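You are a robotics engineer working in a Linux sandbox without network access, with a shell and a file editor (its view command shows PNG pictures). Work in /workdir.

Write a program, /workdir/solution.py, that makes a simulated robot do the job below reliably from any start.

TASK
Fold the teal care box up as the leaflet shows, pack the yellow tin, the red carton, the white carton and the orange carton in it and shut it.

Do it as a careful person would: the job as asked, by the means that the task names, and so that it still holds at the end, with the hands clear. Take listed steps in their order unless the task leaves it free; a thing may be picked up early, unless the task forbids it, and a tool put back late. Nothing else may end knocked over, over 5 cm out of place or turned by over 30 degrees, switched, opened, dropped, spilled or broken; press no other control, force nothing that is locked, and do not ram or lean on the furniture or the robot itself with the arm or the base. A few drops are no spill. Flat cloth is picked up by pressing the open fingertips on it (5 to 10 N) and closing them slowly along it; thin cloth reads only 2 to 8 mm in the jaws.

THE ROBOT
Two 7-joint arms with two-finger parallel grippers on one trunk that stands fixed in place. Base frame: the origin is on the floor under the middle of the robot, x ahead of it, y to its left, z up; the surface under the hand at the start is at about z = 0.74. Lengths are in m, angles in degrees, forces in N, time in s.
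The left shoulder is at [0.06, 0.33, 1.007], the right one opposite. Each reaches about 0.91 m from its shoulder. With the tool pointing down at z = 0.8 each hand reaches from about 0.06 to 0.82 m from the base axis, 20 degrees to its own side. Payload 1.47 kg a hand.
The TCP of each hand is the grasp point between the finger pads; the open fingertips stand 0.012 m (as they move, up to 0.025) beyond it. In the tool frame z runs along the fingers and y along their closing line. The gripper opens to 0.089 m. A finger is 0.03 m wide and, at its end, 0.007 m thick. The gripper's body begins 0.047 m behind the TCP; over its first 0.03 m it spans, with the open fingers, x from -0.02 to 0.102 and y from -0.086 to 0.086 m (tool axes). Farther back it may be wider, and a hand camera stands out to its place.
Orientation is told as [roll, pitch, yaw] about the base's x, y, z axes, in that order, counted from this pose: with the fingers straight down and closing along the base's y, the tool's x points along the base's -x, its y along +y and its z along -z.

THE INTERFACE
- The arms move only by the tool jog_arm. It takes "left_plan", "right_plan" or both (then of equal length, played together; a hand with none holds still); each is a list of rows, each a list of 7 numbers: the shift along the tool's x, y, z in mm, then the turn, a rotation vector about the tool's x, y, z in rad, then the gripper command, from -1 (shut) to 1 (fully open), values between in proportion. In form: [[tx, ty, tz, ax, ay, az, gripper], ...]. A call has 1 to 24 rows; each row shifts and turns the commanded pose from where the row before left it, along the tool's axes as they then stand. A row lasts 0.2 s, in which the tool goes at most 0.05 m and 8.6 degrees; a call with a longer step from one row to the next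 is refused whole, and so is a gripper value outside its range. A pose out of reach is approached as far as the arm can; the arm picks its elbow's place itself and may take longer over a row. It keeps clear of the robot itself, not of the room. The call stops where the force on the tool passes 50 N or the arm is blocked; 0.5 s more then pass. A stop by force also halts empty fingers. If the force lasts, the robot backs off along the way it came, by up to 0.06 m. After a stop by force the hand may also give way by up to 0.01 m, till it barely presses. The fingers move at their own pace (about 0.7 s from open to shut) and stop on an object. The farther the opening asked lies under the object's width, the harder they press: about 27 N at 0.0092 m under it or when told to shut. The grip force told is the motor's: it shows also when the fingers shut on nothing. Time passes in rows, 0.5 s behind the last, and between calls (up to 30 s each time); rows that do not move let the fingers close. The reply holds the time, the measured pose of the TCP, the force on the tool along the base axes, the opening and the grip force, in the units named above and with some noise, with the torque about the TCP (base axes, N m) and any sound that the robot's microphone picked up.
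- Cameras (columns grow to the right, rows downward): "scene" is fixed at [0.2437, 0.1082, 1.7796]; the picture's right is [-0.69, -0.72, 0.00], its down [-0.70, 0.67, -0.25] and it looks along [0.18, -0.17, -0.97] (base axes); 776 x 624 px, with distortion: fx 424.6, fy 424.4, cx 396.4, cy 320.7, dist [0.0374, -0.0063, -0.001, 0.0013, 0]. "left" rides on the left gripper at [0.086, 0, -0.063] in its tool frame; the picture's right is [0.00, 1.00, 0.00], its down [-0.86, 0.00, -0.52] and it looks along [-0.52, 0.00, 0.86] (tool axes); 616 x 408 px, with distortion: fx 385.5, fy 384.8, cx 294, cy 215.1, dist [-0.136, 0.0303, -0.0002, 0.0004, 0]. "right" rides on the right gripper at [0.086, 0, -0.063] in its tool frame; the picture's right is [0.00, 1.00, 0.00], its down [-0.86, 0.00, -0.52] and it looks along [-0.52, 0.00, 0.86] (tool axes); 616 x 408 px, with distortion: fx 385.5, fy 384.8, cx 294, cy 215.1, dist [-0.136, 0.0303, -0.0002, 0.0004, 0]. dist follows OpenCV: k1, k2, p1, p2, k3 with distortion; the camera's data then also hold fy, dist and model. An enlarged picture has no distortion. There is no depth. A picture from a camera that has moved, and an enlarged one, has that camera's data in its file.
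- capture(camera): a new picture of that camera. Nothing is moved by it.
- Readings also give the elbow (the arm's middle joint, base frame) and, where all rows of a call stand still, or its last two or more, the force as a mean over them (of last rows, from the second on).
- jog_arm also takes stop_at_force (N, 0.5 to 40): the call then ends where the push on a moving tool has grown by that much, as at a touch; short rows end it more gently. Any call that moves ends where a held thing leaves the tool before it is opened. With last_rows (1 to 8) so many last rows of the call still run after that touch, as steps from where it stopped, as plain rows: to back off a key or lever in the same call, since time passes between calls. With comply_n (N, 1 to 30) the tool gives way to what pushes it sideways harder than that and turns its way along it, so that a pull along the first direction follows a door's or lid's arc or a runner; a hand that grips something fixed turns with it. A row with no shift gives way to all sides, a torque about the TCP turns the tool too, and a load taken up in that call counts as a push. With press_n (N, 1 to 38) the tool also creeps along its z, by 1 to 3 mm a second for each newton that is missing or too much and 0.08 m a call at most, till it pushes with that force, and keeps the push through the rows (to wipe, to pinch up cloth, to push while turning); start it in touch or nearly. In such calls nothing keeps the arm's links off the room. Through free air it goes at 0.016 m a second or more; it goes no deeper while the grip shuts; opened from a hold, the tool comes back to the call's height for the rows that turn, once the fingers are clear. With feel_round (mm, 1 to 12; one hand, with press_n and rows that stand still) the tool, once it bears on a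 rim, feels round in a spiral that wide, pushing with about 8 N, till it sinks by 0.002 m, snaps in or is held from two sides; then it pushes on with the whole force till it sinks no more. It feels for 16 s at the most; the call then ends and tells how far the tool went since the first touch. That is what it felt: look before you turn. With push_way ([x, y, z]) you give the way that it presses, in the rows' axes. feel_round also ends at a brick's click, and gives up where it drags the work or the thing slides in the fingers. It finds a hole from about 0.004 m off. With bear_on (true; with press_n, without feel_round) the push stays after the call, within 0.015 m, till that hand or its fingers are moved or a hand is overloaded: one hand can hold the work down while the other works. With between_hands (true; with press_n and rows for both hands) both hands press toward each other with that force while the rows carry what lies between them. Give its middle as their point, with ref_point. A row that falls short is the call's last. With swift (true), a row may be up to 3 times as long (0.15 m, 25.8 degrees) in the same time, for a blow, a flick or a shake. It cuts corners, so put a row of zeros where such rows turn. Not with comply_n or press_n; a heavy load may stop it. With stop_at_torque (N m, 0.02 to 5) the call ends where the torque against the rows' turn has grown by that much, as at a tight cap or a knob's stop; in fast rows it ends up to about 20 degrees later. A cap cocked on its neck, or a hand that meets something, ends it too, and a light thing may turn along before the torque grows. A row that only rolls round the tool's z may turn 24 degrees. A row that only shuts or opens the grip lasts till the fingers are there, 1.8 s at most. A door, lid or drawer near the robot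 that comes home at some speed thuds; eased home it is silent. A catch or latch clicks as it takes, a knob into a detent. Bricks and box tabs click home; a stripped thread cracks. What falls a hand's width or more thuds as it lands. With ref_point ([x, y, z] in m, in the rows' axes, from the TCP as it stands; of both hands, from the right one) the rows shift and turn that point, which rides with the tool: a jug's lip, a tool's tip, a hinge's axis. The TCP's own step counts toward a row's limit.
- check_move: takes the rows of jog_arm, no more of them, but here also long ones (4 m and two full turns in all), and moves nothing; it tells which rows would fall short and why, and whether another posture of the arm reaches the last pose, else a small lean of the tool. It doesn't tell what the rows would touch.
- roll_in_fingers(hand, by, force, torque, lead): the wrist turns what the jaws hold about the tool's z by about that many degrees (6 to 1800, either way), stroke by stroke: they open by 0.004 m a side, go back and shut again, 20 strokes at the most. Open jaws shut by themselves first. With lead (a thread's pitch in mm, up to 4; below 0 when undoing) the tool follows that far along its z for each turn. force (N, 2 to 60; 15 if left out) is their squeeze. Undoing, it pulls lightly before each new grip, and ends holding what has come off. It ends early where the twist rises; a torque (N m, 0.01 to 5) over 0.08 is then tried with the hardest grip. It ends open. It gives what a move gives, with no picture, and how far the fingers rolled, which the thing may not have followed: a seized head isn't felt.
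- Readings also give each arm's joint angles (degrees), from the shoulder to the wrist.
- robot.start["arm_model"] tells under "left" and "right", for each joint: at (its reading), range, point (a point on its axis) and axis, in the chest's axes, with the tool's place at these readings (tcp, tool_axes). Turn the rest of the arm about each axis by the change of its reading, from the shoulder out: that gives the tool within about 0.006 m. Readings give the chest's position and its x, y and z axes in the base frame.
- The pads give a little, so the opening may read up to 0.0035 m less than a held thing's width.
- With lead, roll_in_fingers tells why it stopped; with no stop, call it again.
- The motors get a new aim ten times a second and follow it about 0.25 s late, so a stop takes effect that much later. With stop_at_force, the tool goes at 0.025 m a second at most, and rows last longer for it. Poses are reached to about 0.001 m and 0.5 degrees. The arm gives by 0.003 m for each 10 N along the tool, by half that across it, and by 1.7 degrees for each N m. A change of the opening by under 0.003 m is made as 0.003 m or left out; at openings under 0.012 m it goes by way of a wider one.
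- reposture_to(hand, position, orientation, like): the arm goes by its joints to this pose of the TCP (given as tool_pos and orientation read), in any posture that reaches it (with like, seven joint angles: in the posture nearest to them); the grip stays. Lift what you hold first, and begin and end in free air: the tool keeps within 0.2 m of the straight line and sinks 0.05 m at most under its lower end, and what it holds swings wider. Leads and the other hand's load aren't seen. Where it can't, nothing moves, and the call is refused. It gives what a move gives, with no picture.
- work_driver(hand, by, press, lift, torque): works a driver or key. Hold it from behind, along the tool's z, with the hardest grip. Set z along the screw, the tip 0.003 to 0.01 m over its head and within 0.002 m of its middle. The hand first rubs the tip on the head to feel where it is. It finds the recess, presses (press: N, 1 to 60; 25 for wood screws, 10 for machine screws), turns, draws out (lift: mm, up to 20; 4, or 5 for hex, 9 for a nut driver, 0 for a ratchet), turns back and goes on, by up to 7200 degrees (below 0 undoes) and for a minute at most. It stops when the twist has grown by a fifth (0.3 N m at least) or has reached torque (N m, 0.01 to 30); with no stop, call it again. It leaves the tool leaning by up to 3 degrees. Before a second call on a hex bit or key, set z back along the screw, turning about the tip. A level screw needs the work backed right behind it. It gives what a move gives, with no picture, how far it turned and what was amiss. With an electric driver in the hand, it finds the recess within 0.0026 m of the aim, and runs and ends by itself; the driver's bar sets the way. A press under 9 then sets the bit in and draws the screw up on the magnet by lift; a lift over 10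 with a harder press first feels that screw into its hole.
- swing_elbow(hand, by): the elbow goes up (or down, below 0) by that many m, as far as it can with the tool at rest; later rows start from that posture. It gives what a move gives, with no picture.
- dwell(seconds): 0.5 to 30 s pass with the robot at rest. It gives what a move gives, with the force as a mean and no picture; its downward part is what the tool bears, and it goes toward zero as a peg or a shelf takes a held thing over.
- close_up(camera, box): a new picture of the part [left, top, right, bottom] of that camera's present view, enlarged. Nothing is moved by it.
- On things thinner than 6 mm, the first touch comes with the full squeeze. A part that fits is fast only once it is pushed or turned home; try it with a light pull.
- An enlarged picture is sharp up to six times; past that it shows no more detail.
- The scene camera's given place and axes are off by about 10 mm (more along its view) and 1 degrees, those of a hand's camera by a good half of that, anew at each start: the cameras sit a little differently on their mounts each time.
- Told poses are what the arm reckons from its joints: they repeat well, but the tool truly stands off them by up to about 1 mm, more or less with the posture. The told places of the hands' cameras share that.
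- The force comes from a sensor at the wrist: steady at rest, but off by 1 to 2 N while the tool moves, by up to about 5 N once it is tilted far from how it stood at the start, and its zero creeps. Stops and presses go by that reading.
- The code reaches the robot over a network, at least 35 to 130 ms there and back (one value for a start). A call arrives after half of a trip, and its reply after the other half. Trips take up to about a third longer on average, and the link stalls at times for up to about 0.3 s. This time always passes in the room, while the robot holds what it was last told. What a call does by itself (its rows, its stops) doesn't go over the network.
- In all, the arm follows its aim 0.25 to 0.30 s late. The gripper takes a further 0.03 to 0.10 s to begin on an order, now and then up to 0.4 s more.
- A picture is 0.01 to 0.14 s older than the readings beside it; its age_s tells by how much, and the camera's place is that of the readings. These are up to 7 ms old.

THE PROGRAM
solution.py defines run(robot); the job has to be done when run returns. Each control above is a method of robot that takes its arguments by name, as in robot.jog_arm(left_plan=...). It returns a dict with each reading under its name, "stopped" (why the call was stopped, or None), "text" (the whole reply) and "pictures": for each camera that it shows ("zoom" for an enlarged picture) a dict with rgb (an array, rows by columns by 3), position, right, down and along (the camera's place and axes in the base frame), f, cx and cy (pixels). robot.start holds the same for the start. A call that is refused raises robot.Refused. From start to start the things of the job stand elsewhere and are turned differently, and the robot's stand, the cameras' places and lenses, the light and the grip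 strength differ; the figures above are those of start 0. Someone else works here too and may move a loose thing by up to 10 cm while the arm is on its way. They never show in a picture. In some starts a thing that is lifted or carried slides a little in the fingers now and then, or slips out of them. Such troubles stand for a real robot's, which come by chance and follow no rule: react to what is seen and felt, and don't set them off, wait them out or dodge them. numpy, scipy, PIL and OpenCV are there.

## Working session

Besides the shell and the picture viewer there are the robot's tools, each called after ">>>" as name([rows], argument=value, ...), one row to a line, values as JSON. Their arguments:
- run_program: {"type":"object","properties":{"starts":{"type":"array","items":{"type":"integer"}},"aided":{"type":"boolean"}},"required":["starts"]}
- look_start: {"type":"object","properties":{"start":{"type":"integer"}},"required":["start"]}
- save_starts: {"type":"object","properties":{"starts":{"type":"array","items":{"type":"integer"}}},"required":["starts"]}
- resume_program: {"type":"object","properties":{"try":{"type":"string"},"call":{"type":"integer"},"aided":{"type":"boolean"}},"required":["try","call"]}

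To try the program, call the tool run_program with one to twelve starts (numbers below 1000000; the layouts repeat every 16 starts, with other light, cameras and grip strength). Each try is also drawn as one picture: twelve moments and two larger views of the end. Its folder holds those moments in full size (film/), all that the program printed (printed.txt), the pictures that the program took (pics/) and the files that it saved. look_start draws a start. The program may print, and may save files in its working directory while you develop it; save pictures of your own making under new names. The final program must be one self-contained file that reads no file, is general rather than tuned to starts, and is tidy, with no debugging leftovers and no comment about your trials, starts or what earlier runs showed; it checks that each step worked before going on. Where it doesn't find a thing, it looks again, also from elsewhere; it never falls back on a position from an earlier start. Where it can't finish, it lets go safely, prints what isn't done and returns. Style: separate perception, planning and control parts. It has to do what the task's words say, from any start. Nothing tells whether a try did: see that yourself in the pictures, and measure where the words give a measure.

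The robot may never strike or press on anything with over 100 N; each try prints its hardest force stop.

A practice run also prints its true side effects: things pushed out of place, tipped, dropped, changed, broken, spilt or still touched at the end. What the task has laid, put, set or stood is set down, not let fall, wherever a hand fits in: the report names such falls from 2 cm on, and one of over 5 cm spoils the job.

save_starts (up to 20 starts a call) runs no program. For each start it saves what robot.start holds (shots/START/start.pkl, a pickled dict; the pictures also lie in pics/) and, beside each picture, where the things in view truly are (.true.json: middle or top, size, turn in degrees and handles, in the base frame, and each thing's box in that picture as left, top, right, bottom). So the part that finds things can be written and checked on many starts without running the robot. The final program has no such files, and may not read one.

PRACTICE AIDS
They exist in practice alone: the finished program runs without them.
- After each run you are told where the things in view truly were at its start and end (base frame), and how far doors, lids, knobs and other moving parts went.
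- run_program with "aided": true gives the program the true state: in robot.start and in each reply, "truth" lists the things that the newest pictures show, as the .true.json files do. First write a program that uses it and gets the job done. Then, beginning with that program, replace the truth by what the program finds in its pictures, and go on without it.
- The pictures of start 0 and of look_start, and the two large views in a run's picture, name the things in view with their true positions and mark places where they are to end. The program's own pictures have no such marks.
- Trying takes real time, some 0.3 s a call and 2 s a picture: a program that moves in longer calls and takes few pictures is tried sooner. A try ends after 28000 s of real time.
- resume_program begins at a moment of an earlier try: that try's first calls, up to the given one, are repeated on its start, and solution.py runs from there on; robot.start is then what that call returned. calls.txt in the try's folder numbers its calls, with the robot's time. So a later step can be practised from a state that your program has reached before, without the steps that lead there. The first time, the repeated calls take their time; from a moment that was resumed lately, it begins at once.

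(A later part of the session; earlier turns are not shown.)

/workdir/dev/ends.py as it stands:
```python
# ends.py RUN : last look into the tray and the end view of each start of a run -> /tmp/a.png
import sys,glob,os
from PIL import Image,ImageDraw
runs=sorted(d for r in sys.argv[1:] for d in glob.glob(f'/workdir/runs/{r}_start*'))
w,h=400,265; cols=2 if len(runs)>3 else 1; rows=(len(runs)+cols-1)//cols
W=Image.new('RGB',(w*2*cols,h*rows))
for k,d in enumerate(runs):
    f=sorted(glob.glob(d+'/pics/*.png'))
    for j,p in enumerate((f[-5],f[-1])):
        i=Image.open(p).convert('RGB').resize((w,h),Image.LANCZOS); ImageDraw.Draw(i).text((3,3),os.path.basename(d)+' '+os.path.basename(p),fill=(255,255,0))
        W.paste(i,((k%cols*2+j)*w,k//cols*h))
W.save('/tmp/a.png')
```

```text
truly, at the start (base frame, m): teal care box middle [0.612, -0.19, 0.741], turned 3.0 degrees; yellow tin middle [0.72, 0.224, 0.75], turned 55.0 degrees; teal care box inside top [0.612, -0.188, 0.743], turned 3.0 degrees; red carton middle [0.524, 0.265, 0.75], turned 102.0 degrees; white carton middle [0.505, -0.397, 0.749], turned 117.0 degrees; orange carton middle [0.712, -0.453, 0.75], turned 111.0 degrees; teal care box left lid wing middle [0.485, 0.017, 0.741], turned to 0.0 degrees (shut 90.0, open 0.0); teal care box left back ear middle [0.48, -0.09, 0.741], turned to 0.0 degrees (shut 90.0, open 0.0); teal care box lid middle [0.602, 0.019, 0.741], turned to 0.0 degrees (shut 90.0, open 0.0); teal care box lid flap middle [0.597, 0.116, 0.741], turned to 0.0 degrees (shut 90.0, open 0.0); teal care box left front ear middle [0.49, -0.304, 0.741], turned to -0.0 degrees (shut 90.0, open 0.0); teal care box back wall middle [0.607, -0.083, 0.741], turned to -0.0 degrees (shut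 90.0, open 0.0); teal care box inner wall middle [0.62, -0.354, 0.741], turned to -0.0 degrees (shut 90.0, open 0.0); teal care box wall top middle [0.619, -0.326, 0.741], turned to -0.0 degrees (shut 90.0, open 0.0); teal care box front wall middle [0.617, -0.297, 0.741], turned to -0.0 degrees (shut 90.0, open 0.0); teal care box left side middle [0.485, -0.196, 0.741], turned to 0.0 degrees (shut 90.0, open 0.0)
truly, at the end (base frame, m): teal care box wall top middle [0.572, -0.176, 0.793], turned to 89.6 degrees (shut 90.0, open 0.0); teal care box front wall middle [0.572, -0.179, 0.767], turned to 89.4 degrees (shut 90.0, open 0.0); teal care box lid flap middle [0.572, -0.168, 0.77], turned to 86.4 degrees (shut 90.0, open 0.0); teal care box inner wall middle [0.572, -0.172, 0.767], turned to 89.8 degrees (shut 90.0, open 0.0); teal care box lid middle [0.571, -0.09, 0.792], turned to 93.1 degrees (shut 90.0, open 0.0); teal care box back wall middle [0.57, -0.015, 0.767], turned to 87.6 degrees (shut 90.0, open 0.0); teal care box left lid wing middle [0.474, -0.095, 0.772], turned to 90.5 degrees (shut 90.0, open 0.0); teal care box right lid wing middle [0.668, -0.092, 0.772], turned to 90.8 degrees (shut 90.0, open 0.0); teal care box left side middle [0.469, -0.099, 0.767], turned to 89.7 degrees (shut 90.0, open 0.0); teal care box right side middle [0.673, -0.096, 0.767], turned to 89.6 degrees (shut 90.0, open 0.0)
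truly, parts that move: teal care box left lid wing turns from 90 (shut) to 0 (open) degrees: 0 at the start, 0 to 172 on the way, 90.5 at the end; teal care box left back ear turns from 90 (shut) to 0 (open) degrees: 0 at the start, -78.8 to 172 on the way, 89.4 at the end; teal care box lid turns from 90 (shut) to 0 (open) degrees: 0 at the start, -0.7 to 93.1 on the way, 93.1 at the end; teal care box lid flap turns from 90 (shut) to 0 (open) degrees: 0 at the start, -0.1 to 105.6 on the way, 86.4 at the end; teal care box left front ear turns from 90 (shut) to 0 (open) degrees: -0 at the start, -78.8 to 147.7 on the way, 89.6 at the end; teal care box back wall turns from 90 (shut) to 0 (open) degrees: -0 at the start, -0 to 90.5 on the way, 87.6 at the end; teal care box inner wall turns from 90 (shut) to 0 (open) degrees: -0 at the start, -0 to 109.6 on the way, 89.8 at the end; teal care box wall top turns from 90 (shut) to 0 (open) degrees: -0 at the start, -0.2 to 116.4 on the way, 89.6 at the end
The box is folded, packed and shut.

start 84: the program ran to its end; ended at 529 s after 314 calls; force stops 0; side effects: none; picture: runs/087_start84/film.png
truly, at the start (base frame, m): teal care box middle [0.537, 0.105, 0.741], turned 15.0 degrees; yellow tin middle [0.447, 0.487, 0.75], turned -149.0 degrees; teal care box inside top [0.537, 0.107, 0.743], turned 15.0 degrees; red carton middle [0.567, 0.496, 0.75], turned -151.0 degrees; white carton middle [0.677, -0.329, 0.749], turned -83.0 degrees; orange carton middle [0.546, -0.284, 0.75], turned 22.0 degrees; teal care box inner wall middle [0.58, -0.054, 0.741], turned to -0.0 degrees (shut 90.0, open 0.0); teal care box left front ear middle [0.443, -0.032, 0.741], turned to -0.0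 degrees (shut 90.0, open 0.0); teal care box wall top middle [0.573, -0.027, 0.741], turned to -0.0 degrees (shut 90.0, open 0.0); teal care box front wall middle [0.565, 0.001, 0.741], turned to -0.0 degrees (shut 90.0, open 0.0); teal care box left lid wing middle [0.369, 0.28, 0.741], turned to 0.0 degrees (shut 90.0, open 0.0); teal care box lid middle [0.483, 0.307, 0.741], turned to 0.0 degrees (shut 90.0, open 0.0); teal care box left side middle [0.415, 0.072, 0.741], turned to 0.0 degrees (shut 90.0, open 0.0); teal care box lid flap middle [0.457, 0.401, 0.741], turned to 0.0 degrees (shut 90.0, open 0.0); teal care box left back ear middle [0.387, 0.175, 0.741], turned to 0.0 degrees (shut 90.0, open 0.0); teal care box back wall middle [0.509, 0.208, 0.741], turned to -0.0 degrees (shut 90.0, open 0.0)
truly, at the end (base frame, m): teal care box inside top [0.472, -0.099, 0.743], turned 0.0 degrees; teal care box wall top middle [0.473, -0.179, 0.793], turned to 86.9 degrees (shut 90.0, open 0.0); teal care box front wall middle [0.473, -0.182, 0.767], turned to 89.4 degrees (shut 90.0, open 0.0); teal care box inner wall middle [0.473, -0.175, 0.768], turned to 92.3 degrees (shut 90.0, open 0.0); teal care box lid flap middle [0.473, -0.171, 0.767], turned to 85.6 degrees (shut 90.0, open 0.0); teal care box lid middle [0.472, -0.094, 0.79], turned to 94.1 degrees (shut 90.0, open 0.0); teal care box back wall middle [0.472, -0.018, 0.767], turned to 87.6 degrees (shut 90.0, open 0.0); teal care box right lid wing middle [0.569, -0.096, 0.77], turned to 90.4 degrees (shut 90.0, open 0.0); teal care box left lid wing middle [0.375, -0.097, 0.77], turned to 90.1 degrees (shut 90.0, open 0.0); teal care box right side middle [0.574, -0.1, 0.767], turned to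 89.6 degrees (shut 90.0, open 0.0); teal care box left side middle [0.371, -0.101, 0.767], turned to 89.6 degrees (shut 90.0, open 0.0)
truly, parts that move: teal care box inner wall turns from 90 (shut) to 0 (open) degrees: -0 at the start, -0.3 to 107.7 on the way, 92.3 at the end; teal care box left front ear turns from 90 (shut) to 0 (open) degrees: -0 at the start, -78.8 to 147.8 on the way, 89.6 at the end; teal care box wall top turns from 90 (shut) to 0 (open) degrees: -0 at the start, -0.2 to 115.6 on the way, 86.9 at the end; teal care box front wall turns from 90 (shut) to 0 (open) degrees: -0 at the start, -0 to 90.5 on the way, 89.4 at the end; teal care box left lid wing turns from 90 (shut) to 0 (open) degrees: 0 at the start, 0 to 172 on the way, 90.1 at the end; teal care box lid turns from 90 (shut) to 0 (open) degrees: 0 at the start, -0.7 to 94.1 on the way, 94.1 at the end; teal care box left side turns from 90 (shut) to 0 (open) degrees: 0 at the start, 0 to 161.7 on the way, 89.6 at the end; teal care box lid flap turns from 90 (shut) to 0 (open) degrees: 0 at the start, 0 to 101.6 on the way, 85.6 at the end
The box is folded, packed and shut.

start 85: the program ran to its end; ended at 497 s after 295 calls; force stops 1, the hardest at 50 N; side effects: none; picture: runs/087_start85/film.png
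truly, at the start (base frame, m): teal care box middle [0.457, -0.02, 0.741], turned 33.0 degrees; yellow tin middle [0.618, 0.363, 0.75], turned -50.0 degrees; teal care box inside top [0.456, -0.019, 0.743], turned 33.0 degrees; red carton middle [0.634, 0.24, 0.75], turned -156.0 degrees; white carton middle [0.446, -0.386, 0.749], turned -40.0 degrees; orange carton middle [0.451, -0.491, 0.75], turned 157.0 degrees; teal care box right lid wing middle [0.439, 0.221, 0.741], turned to 0.0 degrees (shut 90.0, open 0.0); teal care box right back ear middle [0.505, 0.138, 0.741], turned to 0.0 degrees (shut 90.0, open 0.0); teal care box lid middle [0.343, 0.155, 0.741], turned to -0.0 degrees (shut 90.0, open 0.0); teal care box left front ear middle [0.409, -0.18, 0.741], turned to -0.0 degrees (shut 90.0, open 0.0); teal care box back wall middle [0.398, 0.07, 0.741], turned to -0.0 degrees (shut 90.0, open 0.0); teal care box lid flap middle [0.289, 0.237, 0.741], turned to 0.0 degrees (shut 90.0, open 0.0); teal care box left side middle [0.35, -0.09, 0.741], turned to 0.0 degrees (shut 90.0, open 0.0); teal care box wall top middle [0.531, -0.135, 0.741], turned to -0.0 degrees (shut 90.0, open 0.0); teal care box inner wall middle [0.546, -0.158, 0.741], turned to -0.0 degrees (shut 90.0, open 0.0); teal care box front wall middle [0.515, -0.11, 0.741], turned to -0.0 degrees (shut 90.0, open 0.0)
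truly, at the end (base frame, m): teal care box middle [0.422, -0.077, 0.741], turned 0.0 degrees; teal care box wall top middle [0.422, -0.156, 0.793], turned to 88.4 degrees (shut 90.0, open 0.0); teal care box front wall middle [0.422, -0.159, 0.767], turned to 89.5 degrees (shut 90.0, open 0.0); teal care box lid flap middle [0.422, -0.148, 0.77], turned to 85.3 degrees (shut 90.0, open 0.0); teal care box inner wall middle [0.422, -0.153, 0.768], turned to 92.1 degrees (shut 90.0, open 0.0); teal care box lid middle [0.422, -0.07, 0.792], turned to 93.1 degrees (shut 90.0, open 0.0); teal care box back wall middle [0.421, 0.005, 0.767], turned to 87.6 degrees (shut 90.0, open 0.0); teal care box left lid wing middle [0.324, -0.074, 0.772], turned to 89.6 degrees (shut 90.0, open 0.0); teal care box right lid wing middle [0.518, -0.073, 0.772], turned to 90.5 degrees (shut 90.0, open 0.0); teal care box left side middle [0.32, -0.078, 0.767], turned to 89.4 degrees (shut 90.0, open 0.0); teal care box right side middle [0.523, -0.077, 0.767], turned to 89.4 degrees (shut 90.0, open 0.0)
truly, parts that move: teal care box right lid wing turns from 90 (shut) to 0 (open) degrees: 0 at the start, 0 to 172 on the way, 90.5 at the end; teal care box right back ear turns from 90 (shut) to 0 (open) degrees: 0 at the start, -77.4 to 172 on the way, 89.5 at the end; teal care box lid turns from 90 (shut) to 0 (open) degrees: -0 at the start, -0.7 to 93.1 on the way, 93.1 at the end; teal care box left front ear turns from 90 (shut) to 0 (open) degrees: -0 at the start, -78.8 to 148.4 on the way, 89.6 at the end; teal care box back wall turns from 90 (shut) to 0 (open) degrees: -0 at the start, -0.1 to 90.5 on the way, 87.6 at the end; teal care box lid flap turns from 90 (shut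) to 0 (open) degrees: 0 at the start, -0.1 to 104.2 on the way, 85.3 at the end; teal care box left side turns from 90 (shut) to 0 (open) degrees: 0 at the start, 0 to 161.7 on the way, 89.4 at the end; teal care box wall top turns from 90 (shut) to 0 (open) degrees: -0 at the start, -0.2 to 111.6 on the way, 88.4 at the end
The box is folded, packed and shut.

start 86: the program ran to its end; ended at 497 s after 280 calls; force stops 0; side effects: none; picture: runs/087_start86/film.png
truly, at the start (base frame, m): teal care box middle [0.525, -0.103, 0.741], turned 43.0 degrees; yellow tin middle [0.673, 0.363, 0.75], turned -144.0 degrees; teal care box inside top [0.524, -0.102, 0.743], turned 43.0 degrees; red carton middle [0.588, 0.189, 0.75], turned 174.0 degrees; white carton middle [0.685, -0.463, 0.749], turned 23.0 degrees; orange carton middle [0.548, -0.413, 0.75], turned -178.0 degrees; teal care box right lid wing middle [0.464, 0.132, 0.741], turned to 0.0 degrees (shut 90.0, open 0.0); teal care box lid middle [0.381, 0.049, 0.741], turned to -0.0 degrees (shut 90.0, open 0.0); teal care box lid flap middle [0.314, 0.12, 0.741], turned to 0.0 degrees (shut 90.0, open 0.0); teal care box right back ear middle [0.544, 0.062, 0.741], turned to 0.0 degrees (shut 90.0, open 0.0); teal care box back wall middle [0.451, -0.025, 0.741], turned to -0.0 degrees (shut 90.0, open 0.0); teal care box left side middle [0.433, -0.19, 0.741], turned to 0.0 degrees (shut 90.0, open 0.0); teal care box left front ear middle [0.507, -0.268, 0.741], turned to -0.0 degrees (shut 90.0, open 0.0); teal care box left back ear middle [0.359, -0.113, 0.741], turned to 0.0 degrees (shut 90.0, open 0.0); teal care box left lid wing middle [0.294, -0.029, 0.741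], turned to 0.0 degrees (shut 90.0, open 0.0); teal care box right side middle [0.617, -0.016, 0.741], turned to -0.0 degrees (shut 90.0, open 0.0)
truly, at the end (base frame, m): teal care box middle [0.472, -0.096, 0.741], turned 0.0 degrees; teal care box wall top middle [0.471, -0.175, 0.793], turned to 87.7 degrees (shut 90.0, open 0.0); teal care box front wall middle [0.471, -0.178, 0.767], turned to 89.5 degrees (shut 90.0, open 0.0); teal care box inner wall middle [0.471, -0.171, 0.768], turned to 92.8 degrees (shut 90.0, open 0.0); teal care box lid flap middle [0.471, -0.167, 0.77], turned to 85.3 degrees (shut 90.0, open 0.0); teal care box lid middle [0.472, -0.089, 0.792], turned to 93.1 degrees (shut 90.0, open 0.0); teal care box back wall middle [0.473, -0.014, 0.767], turned to 87.6 degrees (shut 90.0, open 0.0); teal care box right lid wing middle [0.568, -0.093, 0.772], turned to 91.6 degrees (shut 90.0, open 0.0); teal care box left lid wing middle [0.375, -0.091, 0.772], turned to 90.6 degrees (shut 90.0, open 0.0); teal care box right side middle [0.574, -0.097, 0.767], turned to 89.4 degrees (shut 90.0, open 0.0); teal care box left side middle [0.37, -0.095, 0.767], turned to 89.4 degrees (shut 90.0, open 0.0)
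truly, parts that move: teal care box right lid wing turns from 90 (shut) to 0 (open) degrees: 0 at the start, 0 to 172 on the way, 91.6 at the end; teal care box lid turns from 90 (shut) to 0 (open) degrees: -0 at the start, -0.7 to 93.1 on the way, 93.1 at the end; teal care box lid flap turns from 90 (shut) to 0 (open) degrees: 0 at the start, -0.1 to 102.4 on the way, 85.3 at the end; teal care box right back ear turns from 90 (shut) to 0 (open) degrees: 0 at the start, -75.9 to 172 on the way, 89.5 at the end; teal care box back wall turns from 90 (shut) to 0 (open) degrees: -0 at the start, -0.1 to 90.5 on the way, 87.6 at the end; teal care box left side turns from 90 (shut) to 0 (open) degrees: 0 at the start, 0 to 161.5 on the way, 89.4 at the end; teal care box left front ear turns from 90 (shut) to 0 (open) degrees: -0 at the start, -78.8 to 147.5 on the way, 89.6 at the end; teal care box left back ear turns from 90 (shut) to 0 (open) degrees: 0 at the start, -78.8 to 172 on the way, 89.5 at the end
The box is folded, packed and shut.

start 87: the program ran to its end; ended at 516 s after 289 calls; force stops 0; side effects: none; picture: runs/087_start87/film.png
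truly, at the start (base frame, m): teal care box middle [0.598, -0.069, 0.741], turned -17.0 degrees; yellow tin middle [0.471, 0.448, 0.75], turned -26.0 degrees; teal care box inside top [0.599, -0.068, 0.743], turned -17.0 degrees; red carton middle [0.643, 0.349, 0.75], turned 72.0 degrees; white carton middle [0.626, -0.445, 0.749], turned 98.0 degrees; orange carton middle [0.697, -0.34, 0.75], turned 78.0 degrees; teal care box left lid wing middle [0.548, 0.168, 0.741], turned to 0.0 degrees (shut 90.0, open 0.0); teal care box left back ear middle [0.508, 0.069, 0.741], turned to 0.0 degrees (shut 90.0, open 0.0); teal care box left front ear middle [0.446, -0.136, 0.741], turned to -0.0 degrees (shut 90.0, open 0.0); teal care box inner wall middle [0.551, -0.227, 0.741], turned to -0.0 degrees (shut 90.0, open 0.0); teal care box wall top middle [0.559, -0.2, 0.741], turned to -0.0 degrees (shut 90.0, open 0.0); teal care box front wall middle [0.567, -0.172, 0.741], turned to -0.0 degrees (shut 90.0, open 0.0); teal care box left side middle [0.477, -0.033, 0.741], turned to 0.0 degrees (shut 90.0, open 0.0); teal care box lid middle [0.659, 0.131, 0.741], turned to 0.0 degrees (shut 90.0, open 0.0); teal care box back wall middle [0.629, 0.033, 0.741], turned to -0.0 degrees (shut 90.0, open 0.0); teal care box lid flap middle [0.687, 0.224, 0.741], turned to 0.0 degrees (shut 90.0, open 0.0)
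truly, at the end (base frame, m): teal care box middle [0.517, -0.098, 0.741], turned 0.0 degrees; teal care box wall top middle [0.517, -0.177, 0.793], turned to 84.8 degrees (shut 90.0, open 0.0); teal care box front wall middle [0.517, -0.18, 0.767], turned to 89.5 degrees (shut 90.0, open 0.0); teal care box inner wall middle [0.517, -0.173, 0.768], turned to 94.6 degrees (shut 90.0, open 0.0); teal care box lid flap middle [0.517, -0.168, 0.768], turned to 85.7 degrees (shut 90.0, open 0.0); teal care box lid middle [0.517, -0.091, 0.791], turned to 93.7 degrees (shut 90.0, open 0.0); teal care box back wall middle [0.518, -0.015, 0.767], turned to 87.6 degrees (shut 90.0, open 0.0); teal care box right lid wing middle [0.614, -0.095, 0.771], turned to 90.8 degrees (shut 90.0, open 0.0); teal care box left lid wing middle [0.421, -0.093, 0.771], turned to 90.3 degrees (shut 90.0, open 0.0); teal care box right side middle [0.619, -0.099, 0.767], turned to 89.5 degrees (shut 90.0, open 0.0); teal care box left side middle [0.416, -0.097, 0.767], turned to 89.5 degrees (shut 90.0, open 0.0)
truly, parts that move: teal care box left lid wing turns from 90 (shut) to 0 (open) degrees: 0 at the start, 0 to 172 on the way, 90.3 at the end; teal care box left back ear turns from 90 (shut) to 0 (open) degrees: 0 at the start, -78.8 to 172 on the way, 89.6 at the end; teal care box left front ear turns from 90 (shut) to 0 (open) degrees: -0 at the start, -78.8 to 148 on the way, 89.6 at the end; teal care box inner wall turns from 90 (shut) to 0 (open) degrees: -0 at the start, -0 to 108.6 on the way, 94.6 at the end; teal care box wall top turns from 90 (shut) to 0 (open) degrees: -0 at the start, -0.2 to 115.7 on the way, 84.8 at the end; teal care box front wall turns from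 90 (shut) to 0 (open) degrees: -0 at the start, -0 to 90.5 on the way, 89.5 at the end; teal care box left side turns from 90 (shut) to 0 (open) degrees: 0 at the start, 0 to 161.5 on the way, 89.5 at the end; teal care box lid turns from 90 (shut) to 0 (open) degrees: 0 at the start, -0.7 to 93.7 on the way, 93.7 at the end
The box is folded, packed and shut.

start 88: the program ran to its end; ended at 518 s after 281 calls; force stops 0; side effects: none; picture: runs/087_start88/film.png
truly, at the start (base frame, m): teal care box middle [0.653, -0.052, 0.741], turned 37.0 degrees; yellow tin middle [0.666, 0.373, 0.75], turned -1.0 degrees; teal care box inside top [0.652, -0.05, 0.743], turned 37.0 degrees; red carton middle [0.699, 0.24, 0.75], turned -119.0 degrees; white carton middle [0.593, -0.441, 0.749], turned 72.0 degrees; orange carton middle [0.7, -0.377, 0.75], turned 34.0 degrees; teal care box left side middle [0.551, -0.128, 0.741], turned to 0.0 degrees (shut 90.0, open 0.0); teal care box left back ear middle [0.487, -0.042, 0.741], turned to 0.0 degrees (shut 90.0, open 0.0); teal care box left lid wing middle [0.432, 0.049, 0.741], turned to 0.0 degrees (shut 90.0, open 0.0); teal care box left front ear middle [0.615, -0.214, 0.741], turned to -0.0 degrees (shut 90.0, open 0.0); teal care box lid flap middle [0.469, 0.194, 0.741], turned to 0.0 degrees (shut 90.0, open 0.0); teal care box lid middle [0.528, 0.116, 0.741], turned to 0.0 degrees (shut 90.0, open 0.0); teal care box back wall middle [0.588, 0.034, 0.741], turned to -0.0 degrees (shut 90.0, open 0.0); teal care box right lid wing middle [0.619, 0.188, 0.741], turned to 0.0 degrees (shut 90.0, open 0.0); teal care box front wall middle [0.717, -0.138, 0.741], turned to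 -0.0 degrees (shut 90.0, open 0.0); teal care box wall top middle [0.734, -0.161, 0.741], turned to -0.0 degrees (shut 90.0, open 0.0)
truly, at the end (base frame, m): teal care box inside top [0.568, -0.096, 0.743], turned 1.0 degrees; teal care box wall top middle [0.569, -0.176, 0.793], turned to 88.6 degrees (shut 90.0, open 0.0); teal care box front wall middle [0.569, -0.179, 0.767], turned to 89.4 degrees (shut 90.0, open 0.0); teal care box inner wall middle [0.569, -0.172, 0.768], turned to 90.6 degrees (shut 90.0, open 0.0); teal care box lid flap middle [0.569, -0.168, 0.767], turned to 85.6 degrees (shut 90.0, open 0.0); teal care box lid middle [0.568, -0.091, 0.79], turned to 94.1 degrees (shut 90.0, open 0.0); teal care box back wall middle [0.568, -0.015, 0.767], turned to 87.6 degrees (shut 90.0, open 0.0); teal care box right lid wing middle [0.665, -0.092, 0.77], turned to 91.6 degrees (shut 90.0, open 0.0); teal care box left lid wing middle [0.472, -0.094, 0.77], turned to 91.1 degrees (shut 90.0, open 0.0); teal care box right side middle [0.67, -0.097, 0.767], turned to 89.5 degrees (shut 90.0, open 0.0); teal care box left side middle [0.467, -0.099, 0.767], turned to 89.5 degrees (shut 90.0, open 0.0)
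truly, parts that move: teal care box left side turns from 90 (shut) to 0 (open) degrees: 0 at the start, 0 to 161.4 on the way, 89.5 at the end; teal care box left back ear turns from 90 (shut) to 0 (open) degrees: 0 at the start, -78.7 to 172 on the way, 89.6 at the end; teal care box left lid wing turns from 90 (shut) to 0 (open) degrees: 0 at the start, 0 to 172 on the way, 91.1 at the end; teal care box left front ear turns from 90 (shut) to 0 (open) degrees: -0 at the start, -78.8 to 147.4 on the way, 89.6 at the end; teal care box lid flap turns from 90 (shut) to 0 (open) degrees: 0 at the start, -0.1 to 105.8 on the way, 85.6 at the end; teal care box lid turns from 90 (shut) to 0 (open) degrees: 0 at the start, -0.8 to 94.1 on the way, 94.1 at the end; teal care box back wall turns from 90 (shut) to 0 (open) degrees: -0 at the start, -0.2 to 90.5 on the way, 87.6 at the end; teal care box right lid wing turns from 90 (shut) to 0 (open) degrees: 0 at the start, 0 to 172 on the way, 91.6 at the end
The box is folded, packed and shut.

start 89: the program ran to its end; ended at 498 s after 291 calls; force stops 0; side effects: none; picture: runs/087_start89/film.png
truly, at the start (base frame, m): teal care box middle [0.392, -0.06, 0.741], turned 13.0 degrees; yellow tin middle [0.447, 0.395, 0.75], turned 1.0 degrees; teal care box inside top [0.391, -0.058, 0.743], turned 13.0 degrees; red carton middle [0.465, 0.305, 0.75], turned -135.0 degrees; white carton middle [0.415, -0.505, 0.749], turned 161.0 degrees; orange carton middle [0.557, -0.384, 0.75], turned -154.0 degrees; teal care box right back ear middle [0.492, 0.072, 0.741], turned to 0.0 degrees (shut 90.0, open 0.0); teal care box right lid wing middle [0.459, 0.173, 0.741], turned to 0.0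 degrees (shut 90.0, open 0.0); teal care box back wall middle [0.368, 0.045, 0.741], turned to -0.0 degrees (shut 90.0, open 0.0); teal care box inner wall middle [0.428, -0.22, 0.741], turned to -0.0 degrees (shut 90.0, open 0.0); teal care box lid middle [0.346, 0.145, 0.741], turned to -0.0 degrees (shut 90.0, open 0.0); teal care box wall top middle [0.421, -0.192, 0.741], turned to -0.0 degrees (shut 90.0, open 0.0); teal care box right side middle [0.516, -0.032, 0.741], turned to 0.0 degrees (shut 90.0, open 0.0); teal care box front wall middle [0.415, -0.164, 0.741], turned to -0.0 degrees (shut 90.0, open 0.0); teal care box right front ear middle [0.539, -0.137, 0.741], turned to -0.0 degrees (shut 90.0, open 0.0); teal care box lid flap middle [0.324, 0.24, 0.741], turned to 0.0 degrees (shut 90.0, open 0.0)
truly, at the end (base frame, m): teal care box middle [0.371, -0.053, 0.741], turned 0.0 degrees; teal care box wall top middle [0.372, -0.132, 0.793], turned to 89.9 degrees (shut 90.0, open 0.0); teal care box front wall middle [0.372, -0.135, 0.767], turned to 89.4 degrees (shut 90.0, open 0.0); teal care box inner wall middle [0.372, -0.128, 0.767], turned to 89.3 degrees (shut 90.0, open 0.0); teal care box lid flap middle [0.372, -0.124, 0.768], turned to 85.9 degrees (shut 90.0, open 0.0); teal care box lid middle [0.371, -0.046, 0.791], turned to 93.8 degrees (shut 90.0, open 0.0); teal care box back wall middle [0.371, 0.029, 0.767], turned to 87.6 degrees (shut 90.0, open 0.0); teal care box right lid wing middle [0.468, -0.049, 0.771], turned to 90.7 degrees (shut 90.0, open 0.0); teal care box right side middle [0.473, -0.053, 0.767], turned to 89.5 degrees (shut 90.0, open 0.0); teal care box left lid wing middle [0.274, -0.05, 0.771], turned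 to 90.1 degrees (shut 90.0, open 0.0); teal care box left side middle [0.27, -0.054, 0.767], turned to 89.5 degrees (shut 90.0, open 0.0); leaflet middle [0.748, -0.135, 0.873], turned -78.0 degrees
truly, parts that move: teal care box right back ear turns from 90 (shut) to 0 (open) degrees: 0 at the start, -77.1 to 172 on the way, 89.5 at the end; teal care box right lid wing turns from 90 (shut) to 0 (open) degrees: 0 at the start, 0 to 172 on the way, 90.7 at the end; teal care box back wall turns from 90 (shut) to 0 (open) degrees: -0 at the start, -0 to 90.5 on the way, 87.6 at the end; teal care box inner wall turns from 90 (shut) to 0 (open) degrees: -0 at the start, -0 to 109.1 on the way, 89.3 at the end; teal care box lid turns from 90 (shut) to 0 (open) degrees: -0 at the start, -0.8 to 93.8 on the way, 93.8 at the end; teal care box wall top turns from 90 (shut) to 0 (open) degrees: -0 at the start, -0.2 to 110.6 on the way, 89.9 at the end; teal care box right side turns from 90 (shut) to 0 (open) degrees: 0 at the start, 0 to 160.9 on the way, 89.5 at the end; teal care box front wall turns from 90 (shut) to 0 (open) degrees: -0 at the start, -0.1 to 90.6 on the way, 89.4 at the end
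The box is folded, packed and shut.

start 90: the program ran to its end; ended at 534 s after 297 calls; force stops 0; side effects: none; picture: runs/087_start90/film.png
truly, at the start (base frame, m): teal care box middle [0.603, -0.061, 0.741], turned 171.0 degrees; yellow tin middle [0.556, 0.444, 0.75], turned 11.0 degrees; teal care box inside top [0.603, -0.063, 0.743], turned 171.0 degrees; red carton middle [0.474, 0.245, 0.75], turned 72.0 degrees; white carton middle [0.506, -0.471, 0.749], turned 25.0 degrees; orange carton middle [0.806, -0.457, 0.75], turned 152.0 degrees; teal care box right lid wing middle [0.453, -0.251, 0.741], turned to 0.0 degrees (shut 90.0, open 0.0); teal care box right back ear middle [0.46, -0.145, 0.741], turned to 0.0 degrees (shut 90.0, open 0.0); teal care box right front ear middle [0.496, 0.066, 0.741], turned to -0.0 degrees (shut 90.0, open 0.0); teal care box lid middle [0.569, -0.267, 0.741], turned to 0.0 degrees (shut 90.0, open 0.0); teal care box back wall middle [0.586, -0.167, 0.741], turned to -0.0 degrees (shut 90.0, open 0.0); teal care box lid flap middle [0.553, -0.364, 0.741], turned to 0.0 degrees (shut 90.0, open 0.0); teal care box right side middle [0.478, -0.04, 0.741], turned to 0.0 degrees (shut 90.0, open 0.0); teal care box front wall middle [0.621, 0.045, 0.741], turned to -0.0 degrees (shut 90.0, open 0.0); teal care box wall top middle [0.626, 0.073, 0.741], turned to -0.0 degrees (shut 90.0, open 0.0); teal care box inner wall middle [0.63, 0.101, 0.741], turned to -0.0 degrees (shut 90.0, open 0.0)
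truly, at the end (base frame, m): teal care box middle [0.522, 0.1, 0.741], turned 180.0 degrees; teal care box wall top middle [0.522, 0.179, 0.793], turned to 89.8 degrees (shut 90.0, open 0.0); teal care box front wall middle [0.522, 0.182, 0.767], turned to 89.4 degrees (shut 90.0, open 0.0); teal care box inner wall middle [0.522, 0.175, 0.767], turned to 89.4 degrees (shut 90.0, open 0.0); teal care box lid flap middle [0.522, 0.17, 0.767], turned to 85.6 degrees (shut 90.0, open 0.0); teal care box lid middle [0.522, 0.093, 0.79], turned to 94.1 degrees (shut 90.0, open 0.0); teal care box back wall middle [0.521, 0.018, 0.767], turned to 87.6 degrees (shut 90.0, open 0.0); teal care box left lid wing middle [0.618, 0.095, 0.77], turned to 91.9 degrees (shut 90.0, open 0.0); teal care box right lid wing middle [0.425, 0.096, 0.77], turned to 91.3 degrees (shut 90.0, open 0.0); teal care box left side middle [0.623, 0.1, 0.767], turned to 89.8 degrees (shut 90.0, open 0.0); teal care box right side middle [0.42, 0.101, 0.767], turned to 89.9 degrees (shut 90.0, open 0.0)
truly, parts that move: teal care box right lid wing turns from 90 (shut) to 0 (open) degrees: 0 at the start, 0 to 172 on the way, 91.3 at the end; teal care box right back ear turns from 90 (shut) to 0 (open) degrees: 0 at the start, -78.8 to 172 on the way, 89.5 at the end; teal care box right front ear turns from 90 (shut) to 0 (open) degrees: -0 at the start, -78.8 to 147.3 on the way, 89.6 at the end; teal care box lid turns from 90 (shut) to 0 (open) degrees: 0 at the start, -0.8 to 94.1 on the way, 94.1 at the end; teal care box back wall turns from 90 (shut) to 0 (open) degrees: -0 at the start, -0 to 90.5 on the way, 87.6 at the end; teal care box lid flap turns from 90 (shut) to 0 (open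) degrees: 0 at the start, 0 to 102.9 on the way, 85.6 at the end; teal care box right side turns from 90 (shut) to 0 (open) degrees: 0 at the start, 0 to 161.6 on the way, 89.9 at the end; teal care box front wall turns from 90 (shut) to 0 (open) degrees: -0 at the start, -0.1 to 90.6 on the way, 89.4 at the end
The orange carton slipped from the fingers.
The box is folded, packed and shut.

start 91: the program ran to its end; ended at 527 s after 296 calls; force stops 0; side effects: none; picture: runs/087_start91/film.png
truly, at the start (base frame, m): teal care box middle [0.494, -0.001, 0.741], turned 17.0 degrees; yellow tin middle [0.419, 0.446, 0.75], turned 111.0 degrees; teal care box inside top [0.494, 0.001, 0.743], turned 17.0 degrees; red carton middle [0.648, 0.295, 0.75], turned -28.0 degrees; white carton middle [0.503, -0.408, 0.749], turned 113.0 degrees; orange carton middle [0.675, -0.263, 0.75], turned 19.0 degrees; teal care box right lid wing middle [0.543, 0.237, 0.741], turned to 0.0 degrees (shut 90.0, open 0.0); teal care box wall top middle [0.535, -0.131, 0.741], turned to -0.0 degrees (shut 90.0, open 0.0); teal care box inner wall middle [0.543, -0.158, 0.741], turned to -0.0 degrees (shut 90.0, open 0.0); teal care box left front ear middle [0.405, -0.141, 0.741], turned to -0.0 degrees (shut 90.0, open 0.0); teal care box front wall middle [0.526, -0.103, 0.741], turned to -0.0 degrees (shut 90.0, open 0.0); teal care box right back ear middle [0.584, 0.139, 0.741], turned to 0.0 degrees (shut 90.0, open 0.0); teal care box lid middle [0.432, 0.199, 0.741], turned to -0.0 degrees (shut 90.0, open 0.0); teal care box left side middle [0.373, -0.038, 0.741], turned to 0.0 degrees (shut 90.0, open 0.0); teal care box back wall middle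 [0.462, 0.102, 0.741], turned to -0.0 degrees (shut 90.0, open 0.0); teal care box lid flap middle [0.403, 0.292, 0.741], turned to 0.0 degrees (shut 90.0, open 0.0)
truly, at the end (base frame, m): teal care box wall top middle [0.471, -0.174, 0.793], turned to 89.8 degrees (shut 90.0, open 0.0); teal care box front wall middle [0.471, -0.178, 0.767], turned to 89.5 degrees (shut 90.0, open 0.0); teal care box lid flap middle [0.471, -0.166, 0.77], turned to 86.0 degrees (shut 90.0, open 0.0); teal care box inner wall middle [0.471, -0.171, 0.767], turned to 90.1 degrees (shut 90.0, open 0.0); teal care box lid middle [0.47, -0.089, 0.792], turned to 93.1 degrees (shut 90.0, open 0.0); teal care box back wall middle [0.47, -0.013, 0.767], turned to 87.6 degrees (shut 90.0, open 0.0); teal care box right lid wing middle [0.567, -0.091, 0.772], turned to 92.3 degrees (shut 90.0, open 0.0); teal care box left lid wing middle [0.374, -0.092, 0.772], turned to 91.1 degrees (shut 90.0, open 0.0); teal care box right side middle [0.572, -0.095, 0.767], turned to 89.4 degrees (shut 90.0, open 0.0); teal care box left side middle [0.369, -0.097, 0.767], turned to 89.4 degrees (shut 90.0, open 0.0)
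truly, parts that move: teal care box right lid wing turns from 90 (shut) to 0 (open) degrees: 0 at the start, 0 to 172 on the way, 92.3 at the end; teal care box wall top turns from 90 (shut) to 0 (open) degrees: -0 at the start, -0.2 to 112.3 on the way, 89.8 at the end; teal care box inner wall turns from 90 (shut) to 0 (open) degrees: -0 at the start, -0 to 110.1 on the way, 90.1 at the end; teal care box left front ear turns from 90 (shut) to 0 (open) degrees: -0 at the start, -78.8 to 146.3 on the way, 89.6 at the end; teal care box front wall turns from 90 (shut) to 0 (open) degrees: -0 at the start, -0 to 90.6 on the way, 89.5 at the end; teal care box right back ear turns from 90 (shut) to 0 (open) degrees: 0 at the start, -76.5 to 172 on the way, 89.5 at the end; teal care box lid turns from 90 (shut) to 0 (open) degrees: -0 at the start, -0.8 to 93.1 on the way, 93.1 at the end; teal care box left side turns from 90 (shut) to 0 (open) degrees: 0 at the start, 0 to 161.8 on the way, 89.4 at the end
The box is folded, packed and shut.
```

```bash
cd /workdir; python3 dev/ends.py 087
```

```text
(no output)
```

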